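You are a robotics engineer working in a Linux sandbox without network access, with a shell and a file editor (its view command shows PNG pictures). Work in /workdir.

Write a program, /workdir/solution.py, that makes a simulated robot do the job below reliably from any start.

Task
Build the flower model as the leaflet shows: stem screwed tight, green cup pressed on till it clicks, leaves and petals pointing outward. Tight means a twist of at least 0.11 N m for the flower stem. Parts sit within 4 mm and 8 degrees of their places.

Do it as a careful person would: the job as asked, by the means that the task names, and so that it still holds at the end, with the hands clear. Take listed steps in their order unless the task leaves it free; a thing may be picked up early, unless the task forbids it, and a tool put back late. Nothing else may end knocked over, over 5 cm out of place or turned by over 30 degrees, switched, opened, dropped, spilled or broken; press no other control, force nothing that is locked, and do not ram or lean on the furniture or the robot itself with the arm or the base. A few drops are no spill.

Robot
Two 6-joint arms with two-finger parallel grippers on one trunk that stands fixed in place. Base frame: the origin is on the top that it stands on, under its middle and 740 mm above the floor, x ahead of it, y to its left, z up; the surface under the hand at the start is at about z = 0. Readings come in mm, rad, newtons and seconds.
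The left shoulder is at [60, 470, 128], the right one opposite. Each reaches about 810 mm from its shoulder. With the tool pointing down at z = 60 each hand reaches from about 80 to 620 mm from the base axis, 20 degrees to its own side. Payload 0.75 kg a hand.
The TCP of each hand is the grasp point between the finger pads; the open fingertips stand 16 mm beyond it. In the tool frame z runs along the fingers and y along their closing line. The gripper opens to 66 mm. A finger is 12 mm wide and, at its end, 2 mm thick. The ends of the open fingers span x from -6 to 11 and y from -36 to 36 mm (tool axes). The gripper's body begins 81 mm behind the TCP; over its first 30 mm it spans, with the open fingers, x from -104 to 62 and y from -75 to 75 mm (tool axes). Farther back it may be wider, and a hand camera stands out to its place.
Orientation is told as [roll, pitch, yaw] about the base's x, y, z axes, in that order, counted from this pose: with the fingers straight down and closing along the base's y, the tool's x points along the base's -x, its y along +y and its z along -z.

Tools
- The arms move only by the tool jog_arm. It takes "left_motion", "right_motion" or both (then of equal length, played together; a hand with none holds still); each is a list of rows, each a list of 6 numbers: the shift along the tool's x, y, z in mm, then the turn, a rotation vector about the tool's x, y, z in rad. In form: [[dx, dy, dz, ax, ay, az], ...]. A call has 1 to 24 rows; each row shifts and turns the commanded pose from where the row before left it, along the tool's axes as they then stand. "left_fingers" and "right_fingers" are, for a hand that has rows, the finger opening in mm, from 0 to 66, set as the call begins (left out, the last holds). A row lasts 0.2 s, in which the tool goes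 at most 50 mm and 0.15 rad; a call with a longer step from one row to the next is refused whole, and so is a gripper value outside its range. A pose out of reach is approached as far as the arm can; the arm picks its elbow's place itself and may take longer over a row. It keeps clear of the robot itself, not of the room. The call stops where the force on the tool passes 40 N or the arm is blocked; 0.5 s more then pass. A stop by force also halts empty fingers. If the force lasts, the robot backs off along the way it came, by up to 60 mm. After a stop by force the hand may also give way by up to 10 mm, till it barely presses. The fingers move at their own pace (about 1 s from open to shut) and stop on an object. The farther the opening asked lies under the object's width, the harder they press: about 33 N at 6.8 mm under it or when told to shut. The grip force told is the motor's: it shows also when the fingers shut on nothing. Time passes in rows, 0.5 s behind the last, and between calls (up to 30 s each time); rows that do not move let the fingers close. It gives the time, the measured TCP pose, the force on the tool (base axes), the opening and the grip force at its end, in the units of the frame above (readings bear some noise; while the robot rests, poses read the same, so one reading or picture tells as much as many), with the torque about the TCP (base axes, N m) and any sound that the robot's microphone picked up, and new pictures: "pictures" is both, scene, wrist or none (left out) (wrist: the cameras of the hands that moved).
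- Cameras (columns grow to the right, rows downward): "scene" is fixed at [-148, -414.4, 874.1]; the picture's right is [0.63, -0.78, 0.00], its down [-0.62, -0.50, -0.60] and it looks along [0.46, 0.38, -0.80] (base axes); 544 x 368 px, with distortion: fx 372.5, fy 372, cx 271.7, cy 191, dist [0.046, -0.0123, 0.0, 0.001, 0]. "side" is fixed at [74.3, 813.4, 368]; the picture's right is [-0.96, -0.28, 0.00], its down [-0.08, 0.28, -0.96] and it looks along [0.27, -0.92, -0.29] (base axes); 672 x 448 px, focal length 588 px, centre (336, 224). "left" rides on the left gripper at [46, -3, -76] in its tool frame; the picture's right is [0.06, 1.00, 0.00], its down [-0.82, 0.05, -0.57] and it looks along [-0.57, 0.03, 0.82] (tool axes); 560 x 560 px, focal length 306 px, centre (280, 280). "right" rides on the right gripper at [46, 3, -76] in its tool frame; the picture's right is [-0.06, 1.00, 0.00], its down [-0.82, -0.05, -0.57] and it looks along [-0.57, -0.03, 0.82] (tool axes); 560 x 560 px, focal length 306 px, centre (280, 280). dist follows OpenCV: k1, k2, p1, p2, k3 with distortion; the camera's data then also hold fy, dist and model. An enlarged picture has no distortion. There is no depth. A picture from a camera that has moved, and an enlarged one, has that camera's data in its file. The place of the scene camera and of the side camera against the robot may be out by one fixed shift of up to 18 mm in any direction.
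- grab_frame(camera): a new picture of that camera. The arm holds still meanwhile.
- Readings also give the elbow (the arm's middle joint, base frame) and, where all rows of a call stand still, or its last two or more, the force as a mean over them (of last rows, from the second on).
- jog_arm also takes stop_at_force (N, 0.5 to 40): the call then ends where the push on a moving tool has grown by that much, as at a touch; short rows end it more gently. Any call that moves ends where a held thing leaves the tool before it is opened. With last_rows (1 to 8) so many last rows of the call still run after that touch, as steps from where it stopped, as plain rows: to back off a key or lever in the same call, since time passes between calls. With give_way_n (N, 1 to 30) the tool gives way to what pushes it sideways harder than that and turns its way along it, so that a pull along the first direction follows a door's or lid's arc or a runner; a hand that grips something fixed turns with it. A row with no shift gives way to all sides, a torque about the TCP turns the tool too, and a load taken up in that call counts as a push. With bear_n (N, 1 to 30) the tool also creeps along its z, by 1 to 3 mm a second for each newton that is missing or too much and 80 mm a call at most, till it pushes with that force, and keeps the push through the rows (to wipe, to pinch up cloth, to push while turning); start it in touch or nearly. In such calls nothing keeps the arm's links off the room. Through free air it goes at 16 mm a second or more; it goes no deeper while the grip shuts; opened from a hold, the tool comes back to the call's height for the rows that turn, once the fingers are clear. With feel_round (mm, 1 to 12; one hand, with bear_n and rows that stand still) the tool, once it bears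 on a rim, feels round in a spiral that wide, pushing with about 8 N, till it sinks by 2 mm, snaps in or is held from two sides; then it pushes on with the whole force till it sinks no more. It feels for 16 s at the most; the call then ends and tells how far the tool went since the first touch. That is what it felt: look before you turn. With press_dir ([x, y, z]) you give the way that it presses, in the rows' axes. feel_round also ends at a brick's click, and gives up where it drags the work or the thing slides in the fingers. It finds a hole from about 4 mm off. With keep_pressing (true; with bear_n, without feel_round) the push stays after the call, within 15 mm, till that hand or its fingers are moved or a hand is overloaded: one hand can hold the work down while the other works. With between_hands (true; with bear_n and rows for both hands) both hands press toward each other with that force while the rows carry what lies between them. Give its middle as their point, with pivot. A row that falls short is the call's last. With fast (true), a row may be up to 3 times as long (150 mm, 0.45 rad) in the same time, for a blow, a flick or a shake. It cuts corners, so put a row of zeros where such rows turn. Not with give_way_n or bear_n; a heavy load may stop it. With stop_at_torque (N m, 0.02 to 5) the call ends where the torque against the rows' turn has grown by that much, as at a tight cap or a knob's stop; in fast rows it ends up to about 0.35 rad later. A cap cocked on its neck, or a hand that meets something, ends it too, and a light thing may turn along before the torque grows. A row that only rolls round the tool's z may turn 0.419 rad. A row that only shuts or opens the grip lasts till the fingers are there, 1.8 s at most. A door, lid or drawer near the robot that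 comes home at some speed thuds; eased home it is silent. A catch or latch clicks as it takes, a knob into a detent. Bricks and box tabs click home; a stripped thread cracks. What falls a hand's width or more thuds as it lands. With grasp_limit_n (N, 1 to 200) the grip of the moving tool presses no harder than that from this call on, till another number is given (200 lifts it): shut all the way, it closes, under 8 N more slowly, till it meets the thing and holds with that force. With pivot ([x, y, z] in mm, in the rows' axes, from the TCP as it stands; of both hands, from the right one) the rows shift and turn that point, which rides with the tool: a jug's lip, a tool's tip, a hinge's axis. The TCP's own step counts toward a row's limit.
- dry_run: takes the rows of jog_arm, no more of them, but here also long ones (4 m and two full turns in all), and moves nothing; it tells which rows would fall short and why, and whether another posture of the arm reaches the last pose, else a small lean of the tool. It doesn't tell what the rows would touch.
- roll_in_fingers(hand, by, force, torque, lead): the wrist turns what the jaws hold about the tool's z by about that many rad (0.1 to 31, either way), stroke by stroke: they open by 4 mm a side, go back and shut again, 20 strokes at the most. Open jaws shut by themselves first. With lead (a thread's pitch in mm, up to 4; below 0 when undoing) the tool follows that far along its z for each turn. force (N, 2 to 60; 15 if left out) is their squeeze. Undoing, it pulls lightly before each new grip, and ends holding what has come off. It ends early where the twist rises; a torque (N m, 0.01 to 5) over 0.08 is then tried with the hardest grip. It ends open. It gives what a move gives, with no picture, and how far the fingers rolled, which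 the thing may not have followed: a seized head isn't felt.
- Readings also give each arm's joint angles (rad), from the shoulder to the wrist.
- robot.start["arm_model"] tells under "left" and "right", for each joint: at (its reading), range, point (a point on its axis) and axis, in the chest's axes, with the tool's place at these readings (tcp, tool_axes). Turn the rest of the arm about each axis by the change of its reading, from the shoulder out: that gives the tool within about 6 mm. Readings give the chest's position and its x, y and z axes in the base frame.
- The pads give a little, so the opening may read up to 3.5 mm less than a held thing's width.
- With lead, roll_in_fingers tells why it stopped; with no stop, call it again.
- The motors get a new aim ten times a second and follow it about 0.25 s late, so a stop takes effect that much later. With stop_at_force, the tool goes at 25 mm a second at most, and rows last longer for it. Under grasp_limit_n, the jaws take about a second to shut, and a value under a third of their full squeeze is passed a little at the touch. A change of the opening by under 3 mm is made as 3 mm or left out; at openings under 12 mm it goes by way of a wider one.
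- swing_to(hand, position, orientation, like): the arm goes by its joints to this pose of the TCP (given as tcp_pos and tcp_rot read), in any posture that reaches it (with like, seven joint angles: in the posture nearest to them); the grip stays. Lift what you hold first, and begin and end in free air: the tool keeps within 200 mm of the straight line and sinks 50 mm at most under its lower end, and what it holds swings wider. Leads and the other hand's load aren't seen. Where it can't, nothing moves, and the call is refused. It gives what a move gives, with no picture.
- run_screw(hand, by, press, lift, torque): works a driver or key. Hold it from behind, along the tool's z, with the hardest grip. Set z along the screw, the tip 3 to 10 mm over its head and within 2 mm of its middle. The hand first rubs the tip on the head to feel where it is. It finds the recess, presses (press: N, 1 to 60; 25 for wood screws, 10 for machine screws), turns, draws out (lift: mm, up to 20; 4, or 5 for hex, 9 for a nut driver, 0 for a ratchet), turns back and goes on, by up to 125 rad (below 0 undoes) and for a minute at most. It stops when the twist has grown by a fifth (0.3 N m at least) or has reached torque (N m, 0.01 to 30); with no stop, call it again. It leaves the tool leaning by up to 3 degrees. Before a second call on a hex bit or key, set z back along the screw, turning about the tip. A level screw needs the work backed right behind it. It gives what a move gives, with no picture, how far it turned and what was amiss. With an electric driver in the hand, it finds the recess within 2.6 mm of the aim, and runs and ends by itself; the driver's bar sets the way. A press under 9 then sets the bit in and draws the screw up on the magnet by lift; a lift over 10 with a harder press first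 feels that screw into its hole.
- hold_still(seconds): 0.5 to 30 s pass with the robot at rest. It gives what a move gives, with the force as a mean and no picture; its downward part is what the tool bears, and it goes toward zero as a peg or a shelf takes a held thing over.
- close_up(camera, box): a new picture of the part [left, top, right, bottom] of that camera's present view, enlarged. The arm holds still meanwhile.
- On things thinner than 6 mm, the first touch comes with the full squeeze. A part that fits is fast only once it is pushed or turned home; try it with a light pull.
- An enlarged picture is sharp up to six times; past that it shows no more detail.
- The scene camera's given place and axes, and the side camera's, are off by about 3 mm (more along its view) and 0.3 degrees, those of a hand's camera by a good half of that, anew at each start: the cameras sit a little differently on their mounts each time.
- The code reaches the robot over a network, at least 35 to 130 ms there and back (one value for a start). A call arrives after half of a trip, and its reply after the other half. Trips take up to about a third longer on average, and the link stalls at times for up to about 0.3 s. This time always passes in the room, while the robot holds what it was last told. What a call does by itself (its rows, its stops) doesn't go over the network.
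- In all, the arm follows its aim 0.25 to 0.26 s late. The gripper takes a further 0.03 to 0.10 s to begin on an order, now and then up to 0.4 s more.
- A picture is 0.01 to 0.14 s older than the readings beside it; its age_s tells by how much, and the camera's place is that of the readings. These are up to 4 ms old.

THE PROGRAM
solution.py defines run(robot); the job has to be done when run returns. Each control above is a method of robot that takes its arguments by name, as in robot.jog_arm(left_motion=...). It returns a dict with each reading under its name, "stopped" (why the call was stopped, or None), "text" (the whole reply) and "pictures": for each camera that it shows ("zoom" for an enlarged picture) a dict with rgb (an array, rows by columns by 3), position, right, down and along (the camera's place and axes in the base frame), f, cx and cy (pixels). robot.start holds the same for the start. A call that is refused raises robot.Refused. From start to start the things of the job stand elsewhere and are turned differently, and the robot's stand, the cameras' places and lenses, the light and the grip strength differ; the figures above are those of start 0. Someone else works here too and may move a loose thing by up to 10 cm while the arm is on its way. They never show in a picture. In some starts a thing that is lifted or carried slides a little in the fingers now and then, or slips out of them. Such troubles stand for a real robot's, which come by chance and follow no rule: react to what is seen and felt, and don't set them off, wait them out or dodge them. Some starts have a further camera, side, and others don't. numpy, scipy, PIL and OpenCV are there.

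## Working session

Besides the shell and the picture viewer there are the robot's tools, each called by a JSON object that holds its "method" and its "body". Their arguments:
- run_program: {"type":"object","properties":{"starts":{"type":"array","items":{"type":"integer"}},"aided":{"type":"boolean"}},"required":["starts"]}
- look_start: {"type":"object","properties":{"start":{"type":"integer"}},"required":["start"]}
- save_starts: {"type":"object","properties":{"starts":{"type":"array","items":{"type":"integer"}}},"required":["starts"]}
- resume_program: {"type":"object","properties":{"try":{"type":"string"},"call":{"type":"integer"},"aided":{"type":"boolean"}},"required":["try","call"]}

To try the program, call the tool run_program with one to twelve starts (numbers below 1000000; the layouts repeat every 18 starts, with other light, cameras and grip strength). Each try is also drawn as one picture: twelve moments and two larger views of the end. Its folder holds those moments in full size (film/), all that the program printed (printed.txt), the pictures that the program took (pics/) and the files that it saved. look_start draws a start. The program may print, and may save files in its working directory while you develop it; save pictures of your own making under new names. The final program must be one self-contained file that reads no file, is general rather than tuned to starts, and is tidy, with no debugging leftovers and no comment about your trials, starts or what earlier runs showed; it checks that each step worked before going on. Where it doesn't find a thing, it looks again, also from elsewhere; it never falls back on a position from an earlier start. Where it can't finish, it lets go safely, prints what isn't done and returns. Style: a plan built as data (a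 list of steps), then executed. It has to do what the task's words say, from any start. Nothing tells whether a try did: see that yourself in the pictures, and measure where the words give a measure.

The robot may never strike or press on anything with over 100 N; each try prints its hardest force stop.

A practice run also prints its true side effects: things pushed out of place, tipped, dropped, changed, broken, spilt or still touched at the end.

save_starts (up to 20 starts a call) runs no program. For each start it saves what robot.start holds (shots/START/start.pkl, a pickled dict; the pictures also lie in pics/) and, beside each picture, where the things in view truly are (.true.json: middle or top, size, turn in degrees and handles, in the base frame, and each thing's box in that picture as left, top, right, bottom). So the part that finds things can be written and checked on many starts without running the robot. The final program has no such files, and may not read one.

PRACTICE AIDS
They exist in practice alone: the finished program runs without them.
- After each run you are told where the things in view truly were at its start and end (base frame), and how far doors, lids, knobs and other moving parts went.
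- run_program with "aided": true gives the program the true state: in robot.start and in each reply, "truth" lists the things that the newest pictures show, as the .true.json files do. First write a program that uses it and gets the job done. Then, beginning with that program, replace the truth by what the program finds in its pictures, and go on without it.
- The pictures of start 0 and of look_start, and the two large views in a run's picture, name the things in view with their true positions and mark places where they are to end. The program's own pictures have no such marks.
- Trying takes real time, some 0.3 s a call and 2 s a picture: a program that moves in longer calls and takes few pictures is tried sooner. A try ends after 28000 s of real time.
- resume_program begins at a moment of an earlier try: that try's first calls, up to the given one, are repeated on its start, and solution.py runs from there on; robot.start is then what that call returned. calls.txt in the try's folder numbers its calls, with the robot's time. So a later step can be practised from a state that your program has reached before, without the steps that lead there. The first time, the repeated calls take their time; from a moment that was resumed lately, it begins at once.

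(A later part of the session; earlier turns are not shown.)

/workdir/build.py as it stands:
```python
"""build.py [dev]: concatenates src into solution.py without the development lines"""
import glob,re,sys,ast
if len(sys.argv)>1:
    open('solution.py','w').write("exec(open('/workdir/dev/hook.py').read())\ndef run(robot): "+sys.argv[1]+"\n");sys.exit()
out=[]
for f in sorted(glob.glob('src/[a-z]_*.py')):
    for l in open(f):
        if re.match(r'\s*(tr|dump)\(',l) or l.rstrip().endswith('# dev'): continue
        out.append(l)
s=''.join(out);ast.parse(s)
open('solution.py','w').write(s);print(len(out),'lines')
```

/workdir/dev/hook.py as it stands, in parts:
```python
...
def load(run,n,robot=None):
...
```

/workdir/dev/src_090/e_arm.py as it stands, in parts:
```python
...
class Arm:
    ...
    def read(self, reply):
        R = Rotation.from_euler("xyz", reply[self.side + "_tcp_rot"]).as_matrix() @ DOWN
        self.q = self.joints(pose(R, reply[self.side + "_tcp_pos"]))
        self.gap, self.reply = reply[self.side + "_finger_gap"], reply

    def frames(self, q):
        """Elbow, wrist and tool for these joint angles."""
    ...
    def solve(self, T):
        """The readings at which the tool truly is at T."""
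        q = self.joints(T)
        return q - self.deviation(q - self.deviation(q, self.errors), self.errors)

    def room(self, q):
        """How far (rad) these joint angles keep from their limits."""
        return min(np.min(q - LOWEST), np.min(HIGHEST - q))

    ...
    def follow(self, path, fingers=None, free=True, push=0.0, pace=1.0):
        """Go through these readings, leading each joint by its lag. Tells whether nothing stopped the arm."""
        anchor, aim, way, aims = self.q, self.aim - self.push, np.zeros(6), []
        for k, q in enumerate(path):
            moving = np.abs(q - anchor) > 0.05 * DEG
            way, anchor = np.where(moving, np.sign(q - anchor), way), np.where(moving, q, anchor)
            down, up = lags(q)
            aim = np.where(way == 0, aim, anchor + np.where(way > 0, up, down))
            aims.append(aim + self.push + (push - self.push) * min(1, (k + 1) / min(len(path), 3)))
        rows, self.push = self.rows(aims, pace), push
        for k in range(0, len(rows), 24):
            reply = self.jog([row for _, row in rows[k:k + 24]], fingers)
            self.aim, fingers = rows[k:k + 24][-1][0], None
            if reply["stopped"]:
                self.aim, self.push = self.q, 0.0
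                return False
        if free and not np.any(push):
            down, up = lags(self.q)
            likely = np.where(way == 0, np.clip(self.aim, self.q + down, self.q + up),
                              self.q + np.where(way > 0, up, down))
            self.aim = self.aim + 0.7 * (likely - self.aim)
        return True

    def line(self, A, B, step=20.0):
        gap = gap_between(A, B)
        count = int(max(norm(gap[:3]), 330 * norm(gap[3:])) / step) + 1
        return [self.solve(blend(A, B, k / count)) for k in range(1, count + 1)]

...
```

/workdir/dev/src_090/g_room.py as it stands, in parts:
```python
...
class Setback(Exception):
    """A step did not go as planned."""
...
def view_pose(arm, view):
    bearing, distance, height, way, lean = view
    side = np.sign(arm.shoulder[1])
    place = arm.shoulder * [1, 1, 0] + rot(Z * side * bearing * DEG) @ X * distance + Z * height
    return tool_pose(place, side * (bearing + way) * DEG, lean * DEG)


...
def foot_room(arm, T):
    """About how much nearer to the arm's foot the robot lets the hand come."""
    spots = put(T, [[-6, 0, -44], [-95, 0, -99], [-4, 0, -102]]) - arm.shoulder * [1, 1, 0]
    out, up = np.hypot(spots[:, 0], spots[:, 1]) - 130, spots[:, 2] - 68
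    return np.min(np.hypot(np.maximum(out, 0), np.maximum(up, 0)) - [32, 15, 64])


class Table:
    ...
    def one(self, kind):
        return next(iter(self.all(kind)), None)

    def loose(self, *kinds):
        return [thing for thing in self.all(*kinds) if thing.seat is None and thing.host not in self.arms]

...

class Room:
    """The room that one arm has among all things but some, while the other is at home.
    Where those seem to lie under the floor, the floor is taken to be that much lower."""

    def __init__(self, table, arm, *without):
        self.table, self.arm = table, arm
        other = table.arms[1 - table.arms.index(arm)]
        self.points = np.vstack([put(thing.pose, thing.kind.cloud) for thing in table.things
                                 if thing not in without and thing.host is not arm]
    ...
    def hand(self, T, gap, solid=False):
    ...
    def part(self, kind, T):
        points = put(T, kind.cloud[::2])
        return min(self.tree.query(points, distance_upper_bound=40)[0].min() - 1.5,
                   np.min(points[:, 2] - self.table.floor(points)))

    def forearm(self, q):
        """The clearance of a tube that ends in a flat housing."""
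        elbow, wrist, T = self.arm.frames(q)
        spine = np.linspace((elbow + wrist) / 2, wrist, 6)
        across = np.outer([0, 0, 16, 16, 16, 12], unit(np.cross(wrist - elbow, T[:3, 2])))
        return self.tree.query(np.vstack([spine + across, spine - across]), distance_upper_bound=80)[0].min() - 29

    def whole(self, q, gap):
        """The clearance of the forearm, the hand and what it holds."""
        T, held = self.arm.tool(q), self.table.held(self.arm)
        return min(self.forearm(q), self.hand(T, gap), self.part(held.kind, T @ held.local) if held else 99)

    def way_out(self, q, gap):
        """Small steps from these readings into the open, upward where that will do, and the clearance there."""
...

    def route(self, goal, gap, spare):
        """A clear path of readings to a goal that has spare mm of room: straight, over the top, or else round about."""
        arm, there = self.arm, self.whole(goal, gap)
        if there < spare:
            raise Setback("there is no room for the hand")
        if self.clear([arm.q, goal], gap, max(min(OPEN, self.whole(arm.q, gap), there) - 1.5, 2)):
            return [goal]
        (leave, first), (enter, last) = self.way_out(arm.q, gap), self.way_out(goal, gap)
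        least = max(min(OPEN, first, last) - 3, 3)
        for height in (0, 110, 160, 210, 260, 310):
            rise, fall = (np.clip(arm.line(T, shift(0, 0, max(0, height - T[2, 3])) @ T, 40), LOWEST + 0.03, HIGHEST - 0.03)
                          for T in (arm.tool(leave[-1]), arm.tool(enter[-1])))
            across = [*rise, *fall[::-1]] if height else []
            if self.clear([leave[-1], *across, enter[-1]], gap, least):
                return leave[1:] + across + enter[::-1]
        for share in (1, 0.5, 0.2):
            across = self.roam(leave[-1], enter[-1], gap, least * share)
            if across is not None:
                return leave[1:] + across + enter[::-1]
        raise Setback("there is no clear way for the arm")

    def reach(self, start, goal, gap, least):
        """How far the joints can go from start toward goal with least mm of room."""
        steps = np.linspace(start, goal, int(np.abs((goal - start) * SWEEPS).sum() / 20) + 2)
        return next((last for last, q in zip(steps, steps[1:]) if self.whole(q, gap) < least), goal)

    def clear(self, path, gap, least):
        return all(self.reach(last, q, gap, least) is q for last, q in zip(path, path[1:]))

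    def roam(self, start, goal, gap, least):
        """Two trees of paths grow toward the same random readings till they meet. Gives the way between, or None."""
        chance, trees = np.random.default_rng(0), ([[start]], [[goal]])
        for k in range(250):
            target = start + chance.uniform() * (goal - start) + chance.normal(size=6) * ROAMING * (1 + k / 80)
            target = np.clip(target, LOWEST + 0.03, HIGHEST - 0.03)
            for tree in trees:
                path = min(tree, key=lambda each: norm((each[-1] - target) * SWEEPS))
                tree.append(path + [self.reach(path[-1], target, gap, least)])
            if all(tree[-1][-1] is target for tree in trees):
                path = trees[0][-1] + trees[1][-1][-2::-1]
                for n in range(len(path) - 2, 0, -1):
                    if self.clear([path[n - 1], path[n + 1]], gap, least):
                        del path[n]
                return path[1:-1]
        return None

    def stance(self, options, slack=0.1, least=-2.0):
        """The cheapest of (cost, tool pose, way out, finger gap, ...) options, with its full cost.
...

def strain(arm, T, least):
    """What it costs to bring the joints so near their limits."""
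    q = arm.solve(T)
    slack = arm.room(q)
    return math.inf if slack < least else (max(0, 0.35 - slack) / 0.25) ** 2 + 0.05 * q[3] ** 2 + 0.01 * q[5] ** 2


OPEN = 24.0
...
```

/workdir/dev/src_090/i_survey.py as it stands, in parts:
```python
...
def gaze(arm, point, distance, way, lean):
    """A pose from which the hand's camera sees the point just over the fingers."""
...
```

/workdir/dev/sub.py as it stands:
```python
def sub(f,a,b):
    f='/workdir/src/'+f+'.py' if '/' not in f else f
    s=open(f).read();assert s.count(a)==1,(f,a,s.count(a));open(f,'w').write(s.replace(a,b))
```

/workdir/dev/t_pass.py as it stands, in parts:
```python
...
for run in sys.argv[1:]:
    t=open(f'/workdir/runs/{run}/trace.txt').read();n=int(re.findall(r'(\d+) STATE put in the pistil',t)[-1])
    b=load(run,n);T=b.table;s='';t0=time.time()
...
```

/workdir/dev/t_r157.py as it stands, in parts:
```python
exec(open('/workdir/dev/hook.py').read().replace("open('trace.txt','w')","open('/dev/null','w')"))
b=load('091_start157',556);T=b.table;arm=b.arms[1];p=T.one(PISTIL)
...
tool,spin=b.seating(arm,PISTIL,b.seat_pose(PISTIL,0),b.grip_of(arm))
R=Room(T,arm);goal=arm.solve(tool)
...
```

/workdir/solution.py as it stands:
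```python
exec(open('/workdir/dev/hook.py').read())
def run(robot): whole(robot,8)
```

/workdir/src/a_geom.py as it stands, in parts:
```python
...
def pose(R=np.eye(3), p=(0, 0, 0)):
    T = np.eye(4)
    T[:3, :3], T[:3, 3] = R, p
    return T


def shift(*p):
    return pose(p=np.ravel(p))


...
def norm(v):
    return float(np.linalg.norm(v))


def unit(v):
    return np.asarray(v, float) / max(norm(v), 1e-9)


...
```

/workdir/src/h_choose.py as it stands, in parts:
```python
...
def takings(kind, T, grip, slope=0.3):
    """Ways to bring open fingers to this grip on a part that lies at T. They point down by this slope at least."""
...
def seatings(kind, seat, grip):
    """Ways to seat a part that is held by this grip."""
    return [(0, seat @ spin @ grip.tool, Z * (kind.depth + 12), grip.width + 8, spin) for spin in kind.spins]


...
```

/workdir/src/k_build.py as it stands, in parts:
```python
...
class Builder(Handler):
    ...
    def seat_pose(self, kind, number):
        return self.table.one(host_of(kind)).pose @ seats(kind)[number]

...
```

```bash
cd /workdir; cp -r src dev/src_091; python3 - <<'E'
exec(open('dev/sub.py').read())
sub('g_room','''    def route(self, goal, gap, spare):
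''','''    def climb(self, q, height, gap, least):
        """Clear steps from these readings up to a height, if need be after a step back to the shoulder, or None."""
        arm, T = self.arm, self.arm.tool(q)
        if T[2, 3] >= height:
            return []
        for back in (0, 60, 120):
            U = shift(back * unit((arm.shoulder - T[:3, 3]) * [1, 1, 0])) @ T
            steps = (arm.line(T, U, 40) if back else []) + arm.line(U, shift(0, 0, height - T[2, 3]) @ U, 40)
            steps = list(np.clip(steps, LOWEST + 0.03, HIGHEST - 0.03))
            if self.clear([q, *steps], gap, least):
                return steps
        return None

    def route(self, goal, gap, spare):
''')
sub('g_room','''            rise, fall = (np.clip(arm.line(T, shift(0, 0, max(0, height - T[2, 3])) @ T, 40), LOWEST + 0.03, HIGHEST - 0.03)
                          for T in (arm.tool(leave[-1]), arm.tool(enter[-1])))
            across = [*rise, *fall[::-1]] if height else []
            if self.clear([leave[-1], *across, enter[-1]], gap, least):
                return leave[1:] + across + enter[::-1]
''','''            rise, fall = (self.climb(way[-1], height, gap, least) for way in (leave, enter))
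            if rise is None or fall is None:
                break
            if self.clear([(leave + rise)[-1], (enter + fall)[-1]], gap, least):
                return (leave + rise)[1:] + (enter + fall)[::-1]
''')
sub('g_room','''        """Two trees of paths grow toward the same random readings till they meet. Gives the way between, or None."""
''','''        """Two trees of paths grow toward the same random readings till they meet. Gives the way between, or None.
        The hand keeps low and ahead of the trunk, and points down."""
''')
sub('g_room','''            for tree in trees:
                path = min(tree''','''            T = self.arm.tool(target)
            if T[0, 3] < 110 or T[2, 3] > 430 or T[2, 2] > -0.3:
                continue
            for tree in trees:
                path = min(tree''')
sub('g_room','for k in range(250):\n            target','for k in range(400):\n            target')
sub('g_room','(1 + k / 80)','(1 + k / 130)')
sub('e_arm','''            if reply["stopped"]:
                self.aim, self.push = self.q, 0.0
''','''            short = norm(self.frames(self.aim - push)[2][:3, 3] - self.frames(self.q)[2][:3, 3])
            if reply["stopped"] or short > 45:
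                reply["stopped"] = reply["stopped"] or "it fell short of its aim"
                self.aim, self.push = self.q, 0.0
''')
E
python3 build.py "whole(robot,8)"; cat dev/env.py | head -20; python3 dev/t_r157.py | tail -14; sed -n 95,170p runs/091_start158/trace.txt | cut -c1-170
```

```text
"""development harness: loads src, wraps the robot with a log, saves overlays"""
import sys,glob,pickle,os,time,json
for _f in sorted(glob.glob('/workdir/src/[a-z]_*.py')): exec(compile(open(_f).read(),_f,'exec'))
np.set_printoptions(precision=2,suppress=True,linewidth=170)
class Logged:
    def __init__(s,robot,start=None):
        s.r=robot;s.start=start or robot.start;s.n=0;s.h='left';s.Refused=robot.Refused;s.f=open('calls.log','w')
    def __getattr__(s,name):
        def f(**kw):
            r=getattr(s.r,name)(**kw);s.n+=1
            short={k:(len(v) if 'motion' in k else v) for k,v in kw.items()}
            extra=[l for l in r['text'].split('\n') if not l.startswith(('left_','right_','chest','time','left joints','right joints'))]
            h='left' if 'left_motion' in kw or kw.get('hand')=='left' else 'right' if 'right_motion' in kw or 'hand' in kw else s.h;s.h=h
            s.f.write(f"{s.n} t={r.get('time')} {name} {short} "+(f"pos {r[h+'_tcp_pos']} F {r[h+'_ft_force']} M {r[h+'_moment']} gap {r[h+'_finger_gap']} {r[h+'_grasp_force']}" if h+'_tcp_pos' in r else '')+(f" | {' | '.join(extra)}" if name not in('close_up','grab_frame') else '')+'\n');s.f.flush()
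            return r
        return f
def overlay(p,items,name=None,scale=1):
    im=cv2.resize(np.clip(p.rgb,0,255).astype(np.uint8)[...,::-1].copy(),None,fx=scale,fy=scale,interpolation=cv2.INTER_CUBIC)
    for it in items:
        sh,T=it[:2]
q [ 1.51  0.44  1.75 -0.7   0.86 -1.53] 18.59055236643787 goal [1.12 0.68 0.76 0.24 1.28 2.61] 10.526162896912957 [269.56  61.45 232.7 ]
26.590548528958074 26.48203886704039 [array([185.07, -66.24,  58.94]), array([185.07, -66.24,  66.94])] [array([269.56,  61.45, 232.7 ]), array([269.56,  61.45, 240.7 ]), array([269.56,  61.45, 248.7 ])]
0 [np.float64(-15.3)]
110 [np.float64(17.2), np.float64(6.3), np.float64(-12.3), np.float64(26.5)]
160 [np.float64(12.4), np.float64(3.0), np.float64(10.4), np.float64(-9.5), np.float64(26.5)]
210 [np.float64(10.0), np.float64(2.7), np.float64(8.0), np.float64(5.1), np.float64(-2.5), np.float64(26.5)]
260 [np.float64(8.6), np.float64(2.4), np.float64(7.5), np.float64(2.8), np.float64(3.1), np.float64(2.1), np.float64(26.5)]
310 [np.float64(10.5), np.float64(3.0), np.float64(9.0), np.float64(5.4), np.float64(2.6), np.float64(10.6), np.float64(31.1), np.float64(-3.2), np.float64(-0.3), np.float64(26.5)]
127  fit spot base 0.80 251 [352.   10.3  32.1] tilt 0.1 d [-0.2  0.2  0.1] [ 0.2  0.  -0. ]
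129  fit in_fingers stem 0.92 212 [352.3  10.7  57. ] tilt 0.3 d [ 0.4  0.3 -0. ] [ 0.2 -0.2  0. ]
129 EXAMINED 0 0.92 212 [ 0.4  0.3 -0.   0.2 -0.2  0. ] True
133 over 2.4 [ 0.3  0.1 17.1]
134    lower [ 0.1  0.2 10.5] [6.2, 9.7, 1.5] 16.5
135    bear 1 [0. 0. 0.] [-0.2 -0.3 -1.9] [7.0, 11.5, 1.5] None
136    bear 2 [0.1 0.1 0. ] [-0.6 -0.6 -4.7] [6.7, 11.4, 0.9] None
137    bear 3 [0. 0. 0.] [-0.1  0.4 -1.5] [7.3, 13.6, 4.2] None
138    bear 3 [0. 0. 0.] [-0.3  0.1 -0. ] [0.8, 1.0, 9.6] None
138    height True slid 12.9 4.2
140 view 0.67 [0. 0. 0.]
142  fit spot base 0.82 251 [349.8   6.6  32. ] tilt 0.2 d [ 2.2  3.7 -0. ] [ 0.2  0.  -0.3]
144  fit in_fingers stem 0.92 212 [349.6   7.9  55.7] tilt 0.2 d [-0.2  0.  -0. ] [0.  0.1 0. ]
144 EXAMINED 0 0.92 212 [-0.2  0.  -0.   0.   0.1  0. ] True
148 over 3.6 [-0.2  0.3 15.5]
149    lower [-0.2  0.4  8.4] [1.0, 3.0, 3.4] 16.5
150    bear 3 [0. 0. 0.] [-0.4 -0.6 -4.3] [1.0, 1.3, 5.4] None
151    bear 3 [0. 0. 0.] [0.2 0.5 0.1] [8.5, 14.6, 3.0] None
151    height True slid 12.9 4.2
153 SETBACK the stem does not find its hole
153 STATE setback
153 view 0.67 [0. 0. 0.]
155  fit spot base 0.83 258 [349.5   6.5  31.9] tilt 0.2 d [ 0.4  0.4 -0.2] [ 0.  -0.1  0.2]
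157  fit in_fingers stem 0.92 209 [350.5   6.4  54.7] tilt 0.3 d [ 0.4  0.3 -0. ] [ 0.2 -0.2  0. ]
157 EXAMINED 0 0.92 209 [ 0.4  0.3 -0.   0.2 -0.2  0. ] True
161 over 1.2 [ 0.1  0.4 16.5]
162    lower [-0.7  0.2  7.4] [-1.7, -3.5, 0.8] 16.5
163    bear 3 [0. 0. 0.] [ 0.3 -0.4 -3.1] [9.0, 15.4, 2.6] None
164    bear 3 [0. 0. 0.] [ 0.2  0.2 -0. ] [8.3, 15.2, 4.1] None
164    height True slid 13.0 4.3
166 view 0.66 [0. 0. 0.]
168  fit spot base 0.82 259 [349.4   6.7  32.1] tilt 0.1 d [ 0.1 -0.1  0.1] [-0.  -0.  -0.1]
170  fit in_fingers stem 0.91 209 [348.9   6.7  54.4] tilt 0.4 d [ 0.7  0.7 -0. ] [ 0.4 -0.5  0. ]
170 EXAMINED 0 0.91 209 [ 0.7  0.7 -0.   0.4 -0.5  0. ] True
174 over 1.2 [-0.3  0.7 16.9]
175    lower [-0.6 -0.6  9.7] [7.5, 14.2, 1.3] 16.5
176    bear 1 [0. 0. 0.] [-0.3 -0.2 -2.6] [-0.3, -1.0, 1.9] None
177    bear 3 [0. 0. 0.] [-0.1 -0.3 -3. ] [5.9, 10.1, 9.0] None
178    bear 3 [0. 0. 0.] [-0.2 -0.5 -0. ] [-0.8, -3.4, 2.2] None
178    height True slid 13.0 4.1
180 view 0.66 [0. 0. 0.]
182  fit spot base 0.83 259 [349.9   6.6  31.8] tilt 0.0 d [-0.5  0.1 -0.2] [-0.1  0.1 -0.2]
184  fit in_fingers stem 0.94 209 [350.2   6.8  56. ] tilt 0.4 d [0.7 0.6 0. ] [ 0.4 -0.5  0. ]
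184 EXAMINED 0 0.94 209 [ 0.7  0.6  0.   0.4 -0.5  0. ] True
188 over 2.4 [ 1.  -0.8 16.1]
189    lower [ 0.1 -0.2  9.2] [0.4, -1.1, 2.5] 16.5
190    bear 1 [0. 0. 0.] [-1.3 -0.9 -3. ] [3.5, 5.4, -1.3] None
191    bear 3 [0. 0. 0.] [ 0.5  0.4 -1.8] [9.5, 15.4, 3.0] None
192    bear 3 [0. 0. 0.] [-0.2 -0.1  0. ] [-4.3, -9.0, 0.4] None
192    height True slid 13.1 4.5
194 view 0.67 [0. 0. 0.]
196  fit spot base 0.83 260 [349.6   6.2  32.2] tilt 0.1 d [0.2 0.4 0.3] [-0.   0.  -0.1]
198  fit in_fingers stem 0.93 206 [348.6   8.5  56. ] tilt 0.9 d [ 1.1  1.3 -0.1] [ 0.8 -0.8  0. ]
198 EXAMINED 0 0.93 206 [ 1.1  1.3 -0.1  0.8 -0.8  0. ] True
202 over 3.6 [ 0.2  0.1 15.4]
203    lower [ 0.5 -0.7  9.4] [1.4, 2.5, 3.6] 16.5
204    bear 1 [0. 0. 0.] [-0.6 -1.2 -3.7] [0.9, 2.3, 2.0] None
205    bear 3 [0. 0. 0.] [ 0.2  0.9 -1.5] [8.1, 15.0, 1.6] None
206    bear 3 [0. 0. 0.] [-0.2 -0.1 -0. ] [-5.6, -9.7, 1.5] None
206    height True slid 13.3 4.2
208 SETBACK the stem does not find its hole
208 STATE setback
211  fit in_fingers stem 0.86 204 [ 156.9 -304.9   33.8] tilt 58.4 d [1.5 1.4 0. ] [ 1.  -1.1 -0. ]
211 EXAMINED 0 0.86 204 [ 1.5  1.4  0.   1.  -1.1 -0. ] True
212 LAY stem [  89. -262.   62.] 21.8
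217  fit spot stem 0.08 248 [ 153.2 -309.6   14. ] tilt 62.1 d [-4.5  3.8  2.2] [0.9 3.7 0.4]
217  fit spot stem 0.11 245 [ 143.7 -302.7   12.9] tilt 60.9 d [-6.8  8.3  2.6] [1.7 2.9 0.4]
217  fit spot stem 0.49 263 [ 146.2 -324.3    5.7] tilt 68.9 d [-10.5  11.5 -12.4] [-1.9 10.4  1.1]
220  fit spot stem 0.95 297 [ 148.4 -324.9    0.4] tilt 87.9 d [ 9.4  1.5 -0.9] [ 0.5 -5.2  4.3]
223  fit spot stem 0.93 298 [ 146.3 -324.4   10.4] tilt 93.1 d [-9.9  1.4  2.3] [-0.5  5.3  4.7]
226  fit spot stem 0.94 297 [ 146.2 -324.3   11. ] tilt 93.2 d [-0.5  0.   0.1] [-0.3  0.1  2. ]
233 SETBACK the fingers do not get round the stem
233 STATE setback
252  fit spot stamen 0.12 223 [ 245.  -320.1   19.1] tilt 1.9 d [-4.8  7.  -2.3] [-0.9  1.1 -0.5]
252  fit spot stamen 0.91 225 [ 249.4 -311.3   24.3] tilt 0.5 d [-6.3  5.3  2.9] [ 1.  -0.3 -1.3]
256  fit spot stem 0.81 298 [ 144.8 -322.9   11.3] tilt 92.6 d [-0.5 -0.2  1.9] [ 0.6 -0.6 -4.7]Traceback (most recent call last):
  File "/workdir/dev/t_r157.py", line 18, in <module>
    path=R.route(np.clip(goal,LOWEST,HIGHEST),24,-4);print(time.time()-t)
  File "/workdir/src/g_room.py", line 233, in route
    raise Setback("there is no clear way for the arm")
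Setback: there is no clear way for the arm
```

```bash
cd /workdir; sed -n 58,94p runs/091_start158/trace.txt | cut -c1-150; grep -h "height" runs/08[4-9]_*/trace.txt runs/09*/trace.txt | awk '{s=int($5+100.5)-100; c[s]++} END{for(k in c) print k,c[k]}' | sort -n | tr '\n' ';'; grep -H "height" runs/0[7-9]*/trace.txt | awk '$5>5' | cut -c1-120
```

```text
89 view 0.6 [0. 0. 0.]
92  fit spot base 0.83 255 [351.7  10.5  32.1] tilt 0.2 d [0.9 0.4 0. ] [0.4 0.1 0. ]
94  fit in_fingers stem 0.32 214 [353.7   9.4  56.3] tilt 0.6 d [ 0.5 -0.7 -0. ] [-0.6 -0.3  0. ]
94  fit in_fingers stem 0.32 221 [351.    5.6  56.4] tilt 3.5 d [-3.2 -3.6  0.1] [-2.9  2.6  1.7]
94  fit in_fingers stem 0.50 215 [352.6   7.2  50.2] tilt 2.1 d [-1.2 -2.5 -6.2] [-2.1  1.4  5.9]
94  fit in_fingers stem 0.74 211 [353.6   8.6  45.1] tilt 0.9 d [-1.  -2.5 -5.5] [-1.2  0.1  2.6]
94  fit in_fingers stem 0.95 212 [354.    9.2  42.9] tilt 0.8 d [-1.6 -3.1 -1.8] [-1.1 -0.   0.4]
94 EXAMINED 0 0.95 212 [  0.6  -1.  -13.4  -1.1  -0.    0.4] False
96  fit in_fingers stem 0.36 214 [295.5 -82.7  95.4] tilt 0.5 d [ 0.5 -0.8 -0. ] [-0.6 -0.3  0. ]
96  fit in_fingers stem 0.48 216 [294.5 -84.6  88.8] tilt 2.8 d [-1.  -2.4 -6.6] [-2.2  1.5  3.9]
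96  fit in_fingers stem 0.74 213 [295.5 -83.3  83.9] tilt 1.0 d [-0.8 -2.4 -5.7] [-1.1  0.   3.9]
96  fit in_fingers stem 0.75 214 [295.4 -83.3  84. ] tilt 0.6 d [ 3.1  1.5 -7.2] [-0.7 -0.5  3.9]
96  fit in_fingers stem 0.84 214 [296.6 -81.7  82.9] tilt 1.0 d [-10.6 -12.5  -5.5] [-8.4  7.4  2.5]
96  fit in_fingers stem 0.96 214 [295.7 -82.8  82.3] tilt 0.7 d [-1.5 -3.  -1.5] [-0.8 -0.3  1. ]
96 EXAMINED 1 0.96 214 [  0.7  -1.  -13.1  -0.8  -0.3   1. ] True
100 over 1.2 [-1.2 -0.2 13.4]
101    lower [-0.2  0.7 10.8] [6.9, 11.9, 1.1] 16.5
102    bear 1 [0. 0. 0.] [-0.  -0.8 -0.9] [7.5, 12.6, 1.6] None
103    bear 2 [0.  0.3 0. ] [-0.3  0.2 -2.9] [-0.3, -2.6, 2.1] None
104    bear 3 [0. 0. 0.] [ 0.2 -0.4 -3.7] [2.7, 4.9, 2.3] None
105    bear 3 [0. 0. 0.] [ 0.2  0.1 -0. ] [7.0, 10.0, -1.8] None
105    height True slid 12.9 4.2
107 view 0.68 [0. 0. 0.]
109  fit spot base 0.81 256 [351.8  10.4  31.8] tilt 0.2 d [-0.2  0.4 -0.3] [ 0.3  0.  -0. ]
111  fit in_fingers stem 0.94 214 [352.9  11.4  58. ] tilt 0.4 d [ 0.3 -0.3 -0. ] [-0.2 -0.2  0. ]
111 EXAMINED 0 0.94 214 [ 0.3 -0.3 -0.  -0.2 -0.2  0. ] True
115 over 1.2 [-0.6 -1.  14.7]
116    lower [ 0.2 -1.6 10. ] [-1.4, -1.6, 2.1] 16.5
117    bear 1 [0. 0. 0.] [-0.7  0.2  0.3] [6.6, 12.7, 0.9] None
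118    bear 2 [ 0.3 -0.1  0. ] [-0.4  0.1 -0.6] [6.6, 12.5, 0.9] None
119    bear 3 [ 0.5 -0.1  0. ] [ 0.  -0.8 -1.4] [2.8, 5.0, -1.0] None
120    bear 3 [0.5 0.2 0. ] [ 0.2 -0.8 -1.7] [5.9, 11.1, 2.3] None
121    bear 3 [0. 0. 0.] [-0.4 -0.6 -2.9] [7.5, 14.6, 1.0] None
122    bear 3 [0.2 0.2 0. ] [-0.7  0.6 -3.9] [8.3, 15.0, 2.0] None
123    bear 3 [0. 0. 0.] [-0.4 -0.2  0. ] [0.8, 2.9, -0.6] None
123    height True slid 12.9 4.4
125 view 0.68 [0. 0. 0.]
-2 3;-1 38;0 392;1 49;2 11;3 5;5 2;13 8;runs/091_start158/trace.txt:105    height True slid 12.9 4.2
runs/091_start158/trace.txt:123    height True slid 12.9 4.4
runs/091_start158/trace.txt:138    height True slid 12.9 4.2
runs/091_start158/trace.txt:151    height True slid 12.9 4.2
runs/091_start158/trace.txt:164    height True slid 13.0 4.3
runs/091_start158/trace.txt:178    height True slid 13.0 4.1
runs/091_start158/trace.txt:192    height True slid 13.1 4.5
runs/091_start158/trace.txt:206    height True slid 13.3 4.2
runs/091_start160/trace.txt:659    height True slid 5.3 8.1
runs/091_start160/trace.txt:675    height True slid 5.1 -3.1
```

```bash
cd /workdir; cat >> dev/t_r157.py <<'E'
E
python3 - <<'E'
s=open('/workdir/dev/t_r157.py').read().split("for height in")[0]
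exec(s)
q=leave[-1];T0=arm.tool(q)
def parts(q):
    T_=arm.tool(q);return np.round([R.forearm(q),R.hand(T_,24),R.part(PISTIL,T_@p.local),foot_room(arm,T_)],1)
print(T0[:3,:3])
for back in (0,60,120):
    U=shift(back*unit((arm.shoulder-T0[:3,3])*[1,1,0]))@T0
    steps=(arm.line(T0,U,40) if back else [])+arm.line(U,shift(0,0,260-T0[2,3])@U,40)
    print(back)
    for q in steps: print('  ',arm.tool(q)[:3,3],parts(q),round(arm.room(q),2))
print([(t.kind.name,t.pose[:3,3].round()) for t in T.things])
E
```

```text
q [ 1.51  0.44  1.75 -0.7   0.86 -1.53] 18.59055236643787 goal [1.12 0.68 0.76 0.24 1.28 2.61] 10.526162896912957 [269.56  61.45 232.7 ]
26.590548528958074 26.48203886704039 [array([185.07, -66.24,  58.94]), array([185.07, -66.24,  66.94])] [array([269.56,  61.45, 232.7 ]), array([269.56,  61.45, 240.7 ]), array([269.56,  61.45, 248.7 ])]
[[ 0.82  0.29  0.48]
 [ 0.26 -0.96  0.14]
 [ 0.5   0.01 -0.86]]
0
   [185.07 -66.24 105.55] [  inf   8.6  65.2 228.4] 0.73
   [185.07 -66.24 144.16] [  inf  23.5  22.1 246.5] 0.83
   [185.07 -66.24 182.77] [  inf  19.2   8.6 265.4] 0.94
   [185.07 -66.24 221.39] [  inf   6.3   3.1 288.2] 0.85
   [185.07 -66.24 260.  ] [  inf  32.4  18.  313.9] 0.74
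60
   [176.18 -94.89  66.94] [  inf  38.4  26.6 186.1] 0.61
   [ 167.29 -123.55   66.94] [  inf  42.6  30.2 158.4] 0.6
   [ 167.29 -123.55  105.55] [  inf  39.5  73.2 175.8] 0.71
   [ 167.29 -123.55  144.16] [  inf  43.6 111.8 196.8] 0.82
   [ 167.29 -123.55  182.77] [  inf  51.1 150.4 219.8] 0.93
   [ 167.29 -123.55  221.39] [  inf  47.5 189.  246.6] 0.86
   [ 167.29 -123.55  260.  ] [  inf  50.6 227.7 275.9] 0.75
120
   [ 173.22 -104.45   66.94] [  inf  40.5  26.6 176.8] 0.61
   [ 161.36 -142.65   66.94] [  inf  46.5  31.5 140.2] 0.6
   [ 149.51 -180.85   66.94] [  inf  52.3  34.6 105.1] 0.6
   [ 149.51 -180.85  105.55] [  inf  57.1  73.2 127.4] 0.69
   [ 149.51 -180.85  144.16] [  inf  37.7 111.8 152.9] 0.77
   [ 149.51 -180.85  182.77] [  inf  24.6 150.4 181.1] 0.87
   [ 149.51 -180.85  221.39] [  inf  17.1 189.  212.4] 0.83
   [ 149.51 -180.85  260.  ] [  inf  14.8 227.7 244.8] 0.71
[('base', array([268.,  70.,  32.])), ('cup', array([268.,  71., 174.])), ('pistil', array([195., -63.,  41.])), ('stamen', array([ 250., -153.,   22.])), ('stamen', array([ 251., -112.,   26.])), ('leaf', array([236.,  94.,  32.])), ('leaf', array([277.,  30.,  31.])), ('stem', array([268.,  70.,  32.])), ('petal', array([311.,  99., 172.])), ('petal', array([216.,  75., 174.])), ('stamen', array([ 250., -236.,   25.])), ('stamen', array([ 250., -194.,   24.])), ('stamen', array([ 250., -277.,   25.])), ('petal', array([308.,  39., 174.])), ('petal', array([254., 122., 171.])), ('petal', array([249.,  23., 177.])), ('tray', array([339.,  57.,   7.])), ('leaflet', array([544.,  -3.,   2.]))]
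```

```bash
cd /workdir; python3 - <<'E'
s=open('/workdir/dev/t_r157.py').read().split("for height in")[0]
exec(s)
def parts(q):
    T_=arm.tool(q);return np.round([R.forearm(q),R.hand(T_,24),R.part(PISTIL,T_@p.local),foot_room(arm,T_)],1)
for height in (0,110,160,210,260,310):
    rise,fall=(R.climb(w[-1],height,24,21) for w in (leave,enter))
    print(height,rise and arm.tool(rise[-1])[:3,3],fall and arm.tool(fall[-1])[:3,3])
    if rise is not None and fall is not None and height>200:
        for q in np.linspace((leave+rise)[-1],(enter+fall)[-1],10): print('    ',arm.tool(q)[:3,3],parts(q))
E
```

```text
q [ 1.51  0.44  1.75 -0.7   0.86 -1.53] 18.59055236643787 goal [1.12 0.68 0.76 0.24 1.28 2.61] 10.526162896912957 [269.56  61.45 232.7 ]
26.590548528958074 26.48203886704039 [array([185.07, -66.24,  58.94]), array([185.07, -66.24,  66.94])] [array([269.56,  61.45, 232.7 ]), array([269.56,  61.45, 240.7 ]), array([269.56,  61.45, 248.7 ])]
0 [] []
110 [ 167.29 -123.55  110.  ] []
160 [ 167.29 -123.55  160.  ] []
210 [ 167.29 -123.55  210.  ] []
     [ 167.29 -123.55  210.  ] [  inf  45.2 177.7 238.4]
     [ 171.43 -101.12  213.48] [  inf  13.3 173.8 266. ]
     [177.27 -78.27 216.98] [  inf  13.2  22.6 289.1]
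     [184.95 -55.35 220.61] [  inf   2.6   4.  311.5]
     [194.53 -32.74 224.46] [  inf  -0.3   0.2 332.5]
     [206.04 -10.84 228.59] [  inf   0.7  -0.9 351.6]
     [219.43   9.93 233.06] [  inf   7.3   7.8 369. ]
     [234.6   29.17 237.9 ] [  inf  20.6   9.6 384.9]
     [251.38  46.46 243.12] [  inf  29.1  21.1 397.4]
     [269.56  61.45 248.7 ] [  inf  37.6  26.5 379.9]
260 [ 167.29 -123.55  260.  ] [269.56  61.45 260.  ]
     [ 167.29 -123.55  260.  ] [  inf  50.6 227.7 275.9]
     [ 170.94 -100.97  259.83] [  inf  13.7 226.9 300.2]
     [176.44 -78.06 259.58] [  inf  11.   27.8 319. ]
     [183.9  -55.15 259.32] [  inf  33.2  13.2 337.4]
     [193.37 -32.61 259.11] [  inf  25.9  11.7 354.5]
     [204.88 -10.82 258.99] [  inf  21.2  18.2 370.1]
     [218.37   9.85 259.  ] [  inf  26.   27.8 384.1]
     [233.76  29.02 259.16] [  inf  37.4  29.8 396.9]
     [250.89  46.33 259.49] [  inf  39.7  36.7 406.9]
     [269.56  61.45 260.  ] [  inf  47.1  37.8 386.4]
310 [ 167.29 -123.55  310.  ] None
```

```bash
cd /workdir; python3 - <<'E'
exec(open('dev/sub.py').read())
s=open('src/g_room.py').read()
a=s.index('    def climb(');b=s.index('    def reach(')
s=s[:a]+'''    def climb(self, q, height, gap, least):
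        """Clear steps, if there are any, from these readings up to a height: if need be, after a step back."""
        arm, T = self.arm, self.arm.tool(q)
        for back in (0, 60, 120) if T[2, 3] < height else ():
            U = shift(back * unit((arm.shoulder - T[:3, 3]) * [1, 1, 0])) @ T
            steps = (arm.line(T, U, 40) if back else []) + arm.line(U, shift(0, 0, height - T[2, 3]) @ U, 40)
            steps = list(np.clip(steps, LOWEST + 0.03, HIGHEST - 0.03))
            if self.clear([q, *steps], gap, least):
                return steps
        return []

    def route(self, goal, gap, spare):
        """A clear path of readings to a goal that has spare mm of room: straight, over the top, or else round about."""
        arm, there = self.arm, self.whole(goal, gap)
        if there < spare:
            raise Setback("there is no room for the hand")
        if self.clear([arm.q, goal], gap, max(min(OPEN, self.whole(arm.q, gap), there) - 1.5, 2)):
            return [goal]
        (leave, first), (enter, last) = self.way_out(arm.q, gap), self.way_out(goal, gap)
        for least in max(min(OPEN, first, last) - 3, 3) * np.array([1, 0.7, 0.45, 0.2]):
            rise, fall = leave, enter
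            for height in (0, 110, 160, 210, 260, 310):
                rise, fall = (way + self.climb(way[-1], height, gap, least) for way in (rise, fall))
                if self.clear([rise[-1], fall[-1]], gap, least):
                    return rise[1:] + fall[::-1]
            across = self.roam(rise[-1], fall[-1], gap, least)
            if across is not None:
                return rise[1:] + across + fall[::-1]
        raise Setback("there is no clear way for the arm")

'''+s[b:]
open('src/g_room.py','w').write(s)
E
python3 dev/t_r157.py | tail -n +9
cat > dev/t_route.py <<'E'
import re,time,textwrap
exec(open('/workdir/dev/hook.py').read().replace("open('trace.txt','w')","open('/dev/null','w')"))
old=open('/workdir/dev/src_091/g_room.py').read();old=old[old.index('class Room'):old.index('def strain')].replace('class Room','class Old');exec(old)
rng=np.random.default_rng(int(sys.argv[1]))
for run in sys.argv[2:]:
    t=open(f'/workdir/runs/{run}/trace.txt').read();n=int(re.findall(r'(\d+) STATE put in petal 5',t)[-1])
    b=load(run,n);T=b.table;res={Old:[],Room:[]}
    for arm in b.arms:
        R=Room(T,arm);P=[]
        for th in T.loose(*PARTS):
            for g in th.kind.grips[::2]:
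                c,o=Room(T,arm,th).stance(takings(th.kind,th.pose,g))
                if o and c<8: P.append(shift(o[2])@o[1])
        Q=[]
        for k in (STAMEN,PISTIL):
            for m in range(k.count):
                for g in k.grips[::2]:
                    c,o=R.stance(seatings(k,b.seat_pose(k,m),g))
                    if o and c<8: Q.append(shift(o[2])@o[1])
        Q+=[x for x in (gaze(arm,T.one(CUP).middle,280,*l) for l in CLOSE_LOOKS) if x is not None]
        P+=[view_pose(arm,v) for v in VIEWS]
        for _ in range(30 if arm.side=='right' else 8):
            A,B=P[rng.integers(len(P))],Q[rng.integers(len(Q))]
            if rng.random()<.5: A,B=B,A
            arm.q=arm.solve(A);g=np.clip(arm.solve(B),LOWEST,HIGHEST)
            if min(R.whole(arm.q,26),R.whole(g,26))<0: continue
            for C in res:
                t0=time.time()
                try:
                    p=[arm.q]+C(T,arm).route(g,26,-4);S=np.vstack([np.linspace(a,c,8) for a,c in zip(p,p[1:])]);X_=np.array([arm.tool(q)[:3,3] for q in S])
                    res[C].append((1,min(R.whole(q,26) for q in S)-min(R.whole(p[0],26),R.whole(g,26),21),X_[:,0].min(),X_[:,2].max(),np.linalg.norm(np.diff(X_,axis=0),axis=1).sum(),time.time()-t0))
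                except Setback: res[C].append((0,0,200,0,0,time.time()-t0))
    for C,r in res.items():
        r=np.array(r);print(run,C.__name__,len(r),'fail',int((r[:,0]==0).sum()),'clear loss',np.sort(r[:,1])[:3].round(),'minx',np.sort(r[:,2])[:2].round(),'maxz',np.sort(r[:,3])[-2:].round(),'len %.0f t %.2f max %.1f'%(r[:,4].mean(),r[:,5].mean(),r[:,5].max()),flush=True)
E
nproc; (python3 dev/t_route.py 1 091_start157 091_start160 091_start155 > /tmp/r1 2>&1 &  python3 dev/t_route.py 2 091_start158 091_start150 091_start154 > /tmp/r2 2>&1 & python3 dev/t_route.py 3 091_start157 091_start160 091_start159 > /tmp/r3 2>&1; wait); cat /tmp/r1 /tmp/r2 /tmp/r3
```

```text
0.1511826515197754
[ 1.51  0.43  1.74 -0.69  0.88 -1.55] [185.07 -66.24  66.94] 26.590548528958074
[ 1.52  0.35  1.86 -0.71  0.86 -1.51] [176.18 -94.89  66.94] 26.60648023893632
[ 1.55  0.27  1.97 -0.72  0.85 -1.46] [ 167.29 -123.55   66.94] 30.17193775249582
[ 1.55  0.22  1.94 -0.68  0.91 -1.52] [ 167.29 -123.55   88.47] 46.15981499568211
[ 1.55  0.18  1.9  -0.65  0.97 -1.58] [ 167.29 -123.55  110.  ] 37.21141767419675
[ 1.55  0.15  1.85 -0.62  1.04 -1.63] [ 167.29 -123.55  135.  ] 36.80079385149024
[ 1.55  0.11  1.8  -0.6   1.11 -1.69] [ 167.29 -123.55  160.  ] 48.429781300493374
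[ 1.55  0.09  1.74 -0.58  1.18 -1.73] [ 167.29 -123.55  185.  ] 50.39306856688631
[ 1.55  0.07  1.67 -0.56  1.26 -1.78] [ 167.29 -123.55  210.  ] 45.23051838367061
[ 1.55  0.06  1.6  -0.55  1.33 -1.82] [ 167.29 -123.55  235.  ] 53.06786072465853
[ 1.55  0.06  1.52 -0.54  1.4  -1.86] [ 167.29 -123.55  260.  ] 50.58136759280052
[ 1.55  0.06  1.43 -0.54  1.47 -1.9 ] [ 167.29 -123.55  285.  ] 50.09190938245749
[ 1.55  0.07  1.34 -0.54  1.55 -1.94] [ 167.29 -123.55  310.  ] 50.05349159861498
[ 1.39  0.18  1.41 -0.43  1.46 -1.52] [ 206.34 -118.67  242.39] 28.808781590165353
[1.11 0.29 0.9  0.05 1.57 1.38] [243.25 -71.15 350.2 ] 106.5459596157059
[1.1  0.48 0.8  0.23 1.43 2.64] [247.54   5.64 310.  ] 157.18819674838477
[1.1  0.45 0.93 0.24 1.34 2.61] [247.54   5.64 285.  ] 59.125801875666525
[1.1  0.44 1.03 0.24 1.25 2.59] [247.54   5.64 260.  ] 30.937768626005948
[1.11 0.56 0.85 0.24 1.31 2.61] [258.55  33.54 260.  ] 33.423621574657666
[1.12 0.7  0.62 0.23 1.39 2.64] [269.56  61.45 260.  ] 37.762703534187295
[1.12 0.69 0.68 0.23 1.34 2.63] [269.56  61.45 248.7 ] 26.48203886704039
[1.12 0.68 0.72 0.23 1.31 2.62] [269.56  61.45 240.7 ] 18.515711938597565
[1.12 0.68 0.76 0.24 1.28 2.61] [269.56  61.45 232.7 ] 10.526162896912957
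2
091_start157 Old 38 fail 0 clear loss [-4. -0.  0.] minx [151. 153.] maxz [420. 474.] len 497 t 0.46 max 3.5
091_start157 Room 38 fail 0 clear loss [-4. -0.  0.] minx [137. 153.] maxz [416. 428.] len 507 t 0.50 max 4.5
091_start160 Old 38 fail 0 clear loss [-4. -2. -0.] minx [84. 84.] maxz [383. 718.] len 458 t 0.33 max 3.7
091_start160 Room 38 fail 0 clear loss [-1. -0.  0.] minx [84. 84.] maxz [395. 422.] len 434 t 0.35 max 4.3
091_start155 Old 38 fail 0 clear loss [-0.  0.  0.] minx [84. 84.] maxz [352. 427.] len 445 t 0.11 max 0.7
091_start155 Room 38 fail 0 clear loss [-0.  0.  0.] minx [84. 84.] maxz [348. 350.] len 450 t 0.09 max 0.3
091_start158 Old 38 fail 0 clear loss [-1. -1. -0.] minx [84. 84.] maxz [410. 425.] len 475 t 0.18 max 0.7
091_start158 Room 38 fail 0 clear loss [-1. -1.  0.] minx [84. 84.] maxz [344. 350.] len 455 t 0.15 max 0.6
091_start150 Old 38 fail 0 clear loss [-1. -0. -0.] minx [44. 83.] maxz [380. 442.] len 443 t 0.27 max 1.5
091_start150 Room 38 fail 0 clear loss [-3. -1. -0.] minx [75. 83.] maxz [356. 362.] len 431 t 0.25 max 2.4
091_start154 Old 38 fail 0 clear loss [0. 0. 0.] minx [ 85. 200.] maxz [395. 594.] len 457 t 0.20 max 0.7
091_start154 Room 38 fail 0 clear loss [0. 0. 0.] minx [ 85. 127.] maxz [354. 398.] len 476 t 0.25 max 1.8
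091_start157 Old 38 fail 0 clear loss [-4. -4.  0.] minx [-318.  153.] maxz [466. 677.] len 476 t 0.43 max 3.3
091_start157 Room 38 fail 0 clear loss [-4. -2.  0.] minx [137. 153.] maxz [352. 356.] len 478 t 0.55 max 6.0
091_start160 Old 38 fail 1 clear loss [-2. -1. -1.] minx [ 84. 135.] maxz [350. 358.] len 381 t 0.35 max 5.8
091_start160 Room 38 fail 1 clear loss [-1. -1. -0.] minx [ 84. 143.] maxz [371. 377.] len 395 t 0.37 max 5.6
091_start159 Old 38 fail 0 clear loss [-10.  -7.   0.] minx [-221.   85.] maxz [459. 579.] len 494 t 0.27 max 1.9
091_start159 Room 38 fail 0 clear loss [-4.  0.  0.] minx [85. 85.] maxz [409. 418.] len 472 t 0.23 max 2.6
```

```bash
cd /workdir; sed -n 378,420p runs/091_start160/trace.txt | grep -E "EXAM|TAKE|height|SEATED" | cut -c1-150; grep -nE "^6[3-7][0-9] (EXAM|TAKE|SEATED|   height)" runs/091_start160/trace.txt | cut -c1-150;  grep -h "EXAMINED 1" runs/0[6-9]*/trace.txt | cut -c1-100 | tail -40
```

```text
636 TAKE stamen left cost 0.0 lean 2 off [ 4.1  0.4 55.5] gap 12.0
638 EXAMINED 0 0.82 140 [-0.8  0.7 -4.8 -0.3  1.   0.5] False
642 EXAMINED 1 0.84 139 [-0.8  0.9 -5.3 -0.3  0.9  0.6] True
659    height True slid 5.3 8.1
665 EXAMINED 0 0.81 142 [ 0.2 -1.   0.2 -1.2 -0.3  0. ] True
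675    height True slid 5.1 -3.1
381:636 TAKE stamen left cost 0.0 lean 2 off [ 4.1  0.4 55.5] gap 12.0
387:638 EXAMINED 0 0.82 140 [-0.8  0.7 -4.8 -0.3  1.   0.5] False
393:642 EXAMINED 1 0.84 139 [-0.8  0.9 -5.3 -0.3  0.9  0.6] True
408:659    height True slid 5.3 8.1
412:665 EXAMINED 0 0.81 142 [ 0.2 -1.   0.2 -1.2 -0.3  0. ] True
420:675    height True slid 5.1 -3.1
422:679 SEATED stamen [-0.1 -0.8  1.7  0.5  0.   0.6]
324 EXAMINED 1.0 1.0 190 [-0.7 -0.   0.2 -0.2 -0.3  0.2] True
236 EXAMINED 1.0 1.0 102 [-0.5 -0.1  0.2 -0.2 -0.5 -0.3] True
257 EXAMINED 1.0 1.0 188 [-0.4 -0.   0.1  0.  -0.2 -0. ] True
299 EXAMINED 1 1.0 70 [ 2.3 -0.  -0.7 -0.1  2.1  0.5] True
452 EXAMINED 1 0.84 90 [0.  0.  0.  0.1 0.  0.2] True
288 EXAMINED 1 0.99 71 [ 2.5  0.2 -1.   0.2  0.6 -0.3] True
566 EXAMINED 1 0.84 159 [ 0.1  0.   0.  -0.  -0.   0. ] True
460 EXAMINED 1 0.65 98 [ 0.4  0.  -0.1  0.1 -0.9  0. ] False
462 EXAMINED 1 0.65 98 [ 0.4  0.  -0.1  0.1 -0.9  0. ] False
694 EXAMINED 1 0.85 163 [-0.  0.  0.  0. -0.  0.] True
825 EXAMINED 1 0.8 122 [ 4.1 -7.1 -2.  -8.8 -5.1 -1.7] True
295 EXAMINED 1 0.98 70 [ 2.8 -0.   0.3 -0.   1.7  0.4] True
457 EXAMINED 1 0.93 72 [ 0.2 -0.2 -4.   0.4  5.5 -0.4] True
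431 EXAMINED 1 0.8 100 [-1.3 -0.2  0.5  0.9 -0.7 -0.9] True
245 EXAMINED 1 0.99 72 [ 2.8 -0.   0.6 -0.3  1.8  0.4] True
279 EXAMINED 1 1.0 67 [ 3.3  0.1 -0.3  0.1  1.6  0.3] True
395 EXAMINED 1 0.79 103 [-0.1 -0.  -0.5 -0.3  3.4  0.1] True
280 EXAMINED 1 0.99 68 [ 2.8 -0.1 -0.  -0.   1.3  0.3] True
436 EXAMINED 1 0.75 97 [ 0.2  0.1  0.  -0.3  0.   0. ] True
307 EXAMINED 1 1.0 63 [ 2.3  0.  -1.3  0.2  0.5  0.2] True
637 EXAMINED 1 0.62 153 [ 0.   0.1  0.   0.1 -0.1  0. ] False
639 EXAMINED 1 0.6 153 [ 0.   0.1  0.   0.  -0.1  0. ] False
674 EXAMINED 1 0.58 154 [ 0.1  0.1  0.   0.2 -0.2  0. ] False
342 EXAMINED 1 1.0 72 [ 2.7  0.1 -0.6  0.2  2.5 -0.5] True
244 EXAMINED 1 0.94 80 [ 2.9 -0.1  0.7  0.   2.4  0. ] True
277 EXAMINED 1 0.94 74 [ 2.9  0.1 -0.4  0.1 -0.3 -0.2] True
308 EXAMINED 1 0.99 65 [ 3.3 -0.  -0.6  0.  -0.2  0.2] True
230 EXAMINED 1 0.96 64 [ 1.8  0.3 -0.2 -0.1 -0.   0.1] True
267 EXAMINED 1 0.97 67 [ 2.5  0.   0.  -0.1  1.6  0.5] True
627 EXAMINED 1 0.82 163 [ 2.5 -2.   2.1 -0.1 -0.7  0.8] True
280 EXAMINED 1 1.0 65 [ 3.5  0.2 -1.6  0.1 -1.5 -0. ] True
296 EXAMINED 1 0.94 71 [ 1.4  0.3 -0.2 -0.3  2.4 -0.1] True
325 EXAMINED 1 0.95 202 [-2.2 -1.8 -0.7 -1.1 -0.  -0. ] True
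96 EXAMINED 1 0.96 214 [  0.7  -1.  -13.1  -0.8  -0.3   1. ] True
274 EXAMINED 1 0.91 238 [ 0.4 -0.8  0.8 -1.5 -3.3  0.2] True
652 EXAMINED 1 0.73 114 [ 0.1  0.1 -0.   0.3  0.2  0.7] True
297 EXAMINED 1 0.96 58 [ 2.5 -0.1  1.  -0.2  1.7  0.5] True
642 EXAMINED 1 0.84 139 [-0.8  0.9 -5.3 -0.3  0.9  0.6] True
484 EXAMINED 1 0.78 100 [ 0.2 -0.2 -0.3 -0.  -0.2 -0.9] True
531 EXAMINED 1 0.62 87 [ 1.6 -2.8 -7.  -5.9 -6.1  3.8] False
```

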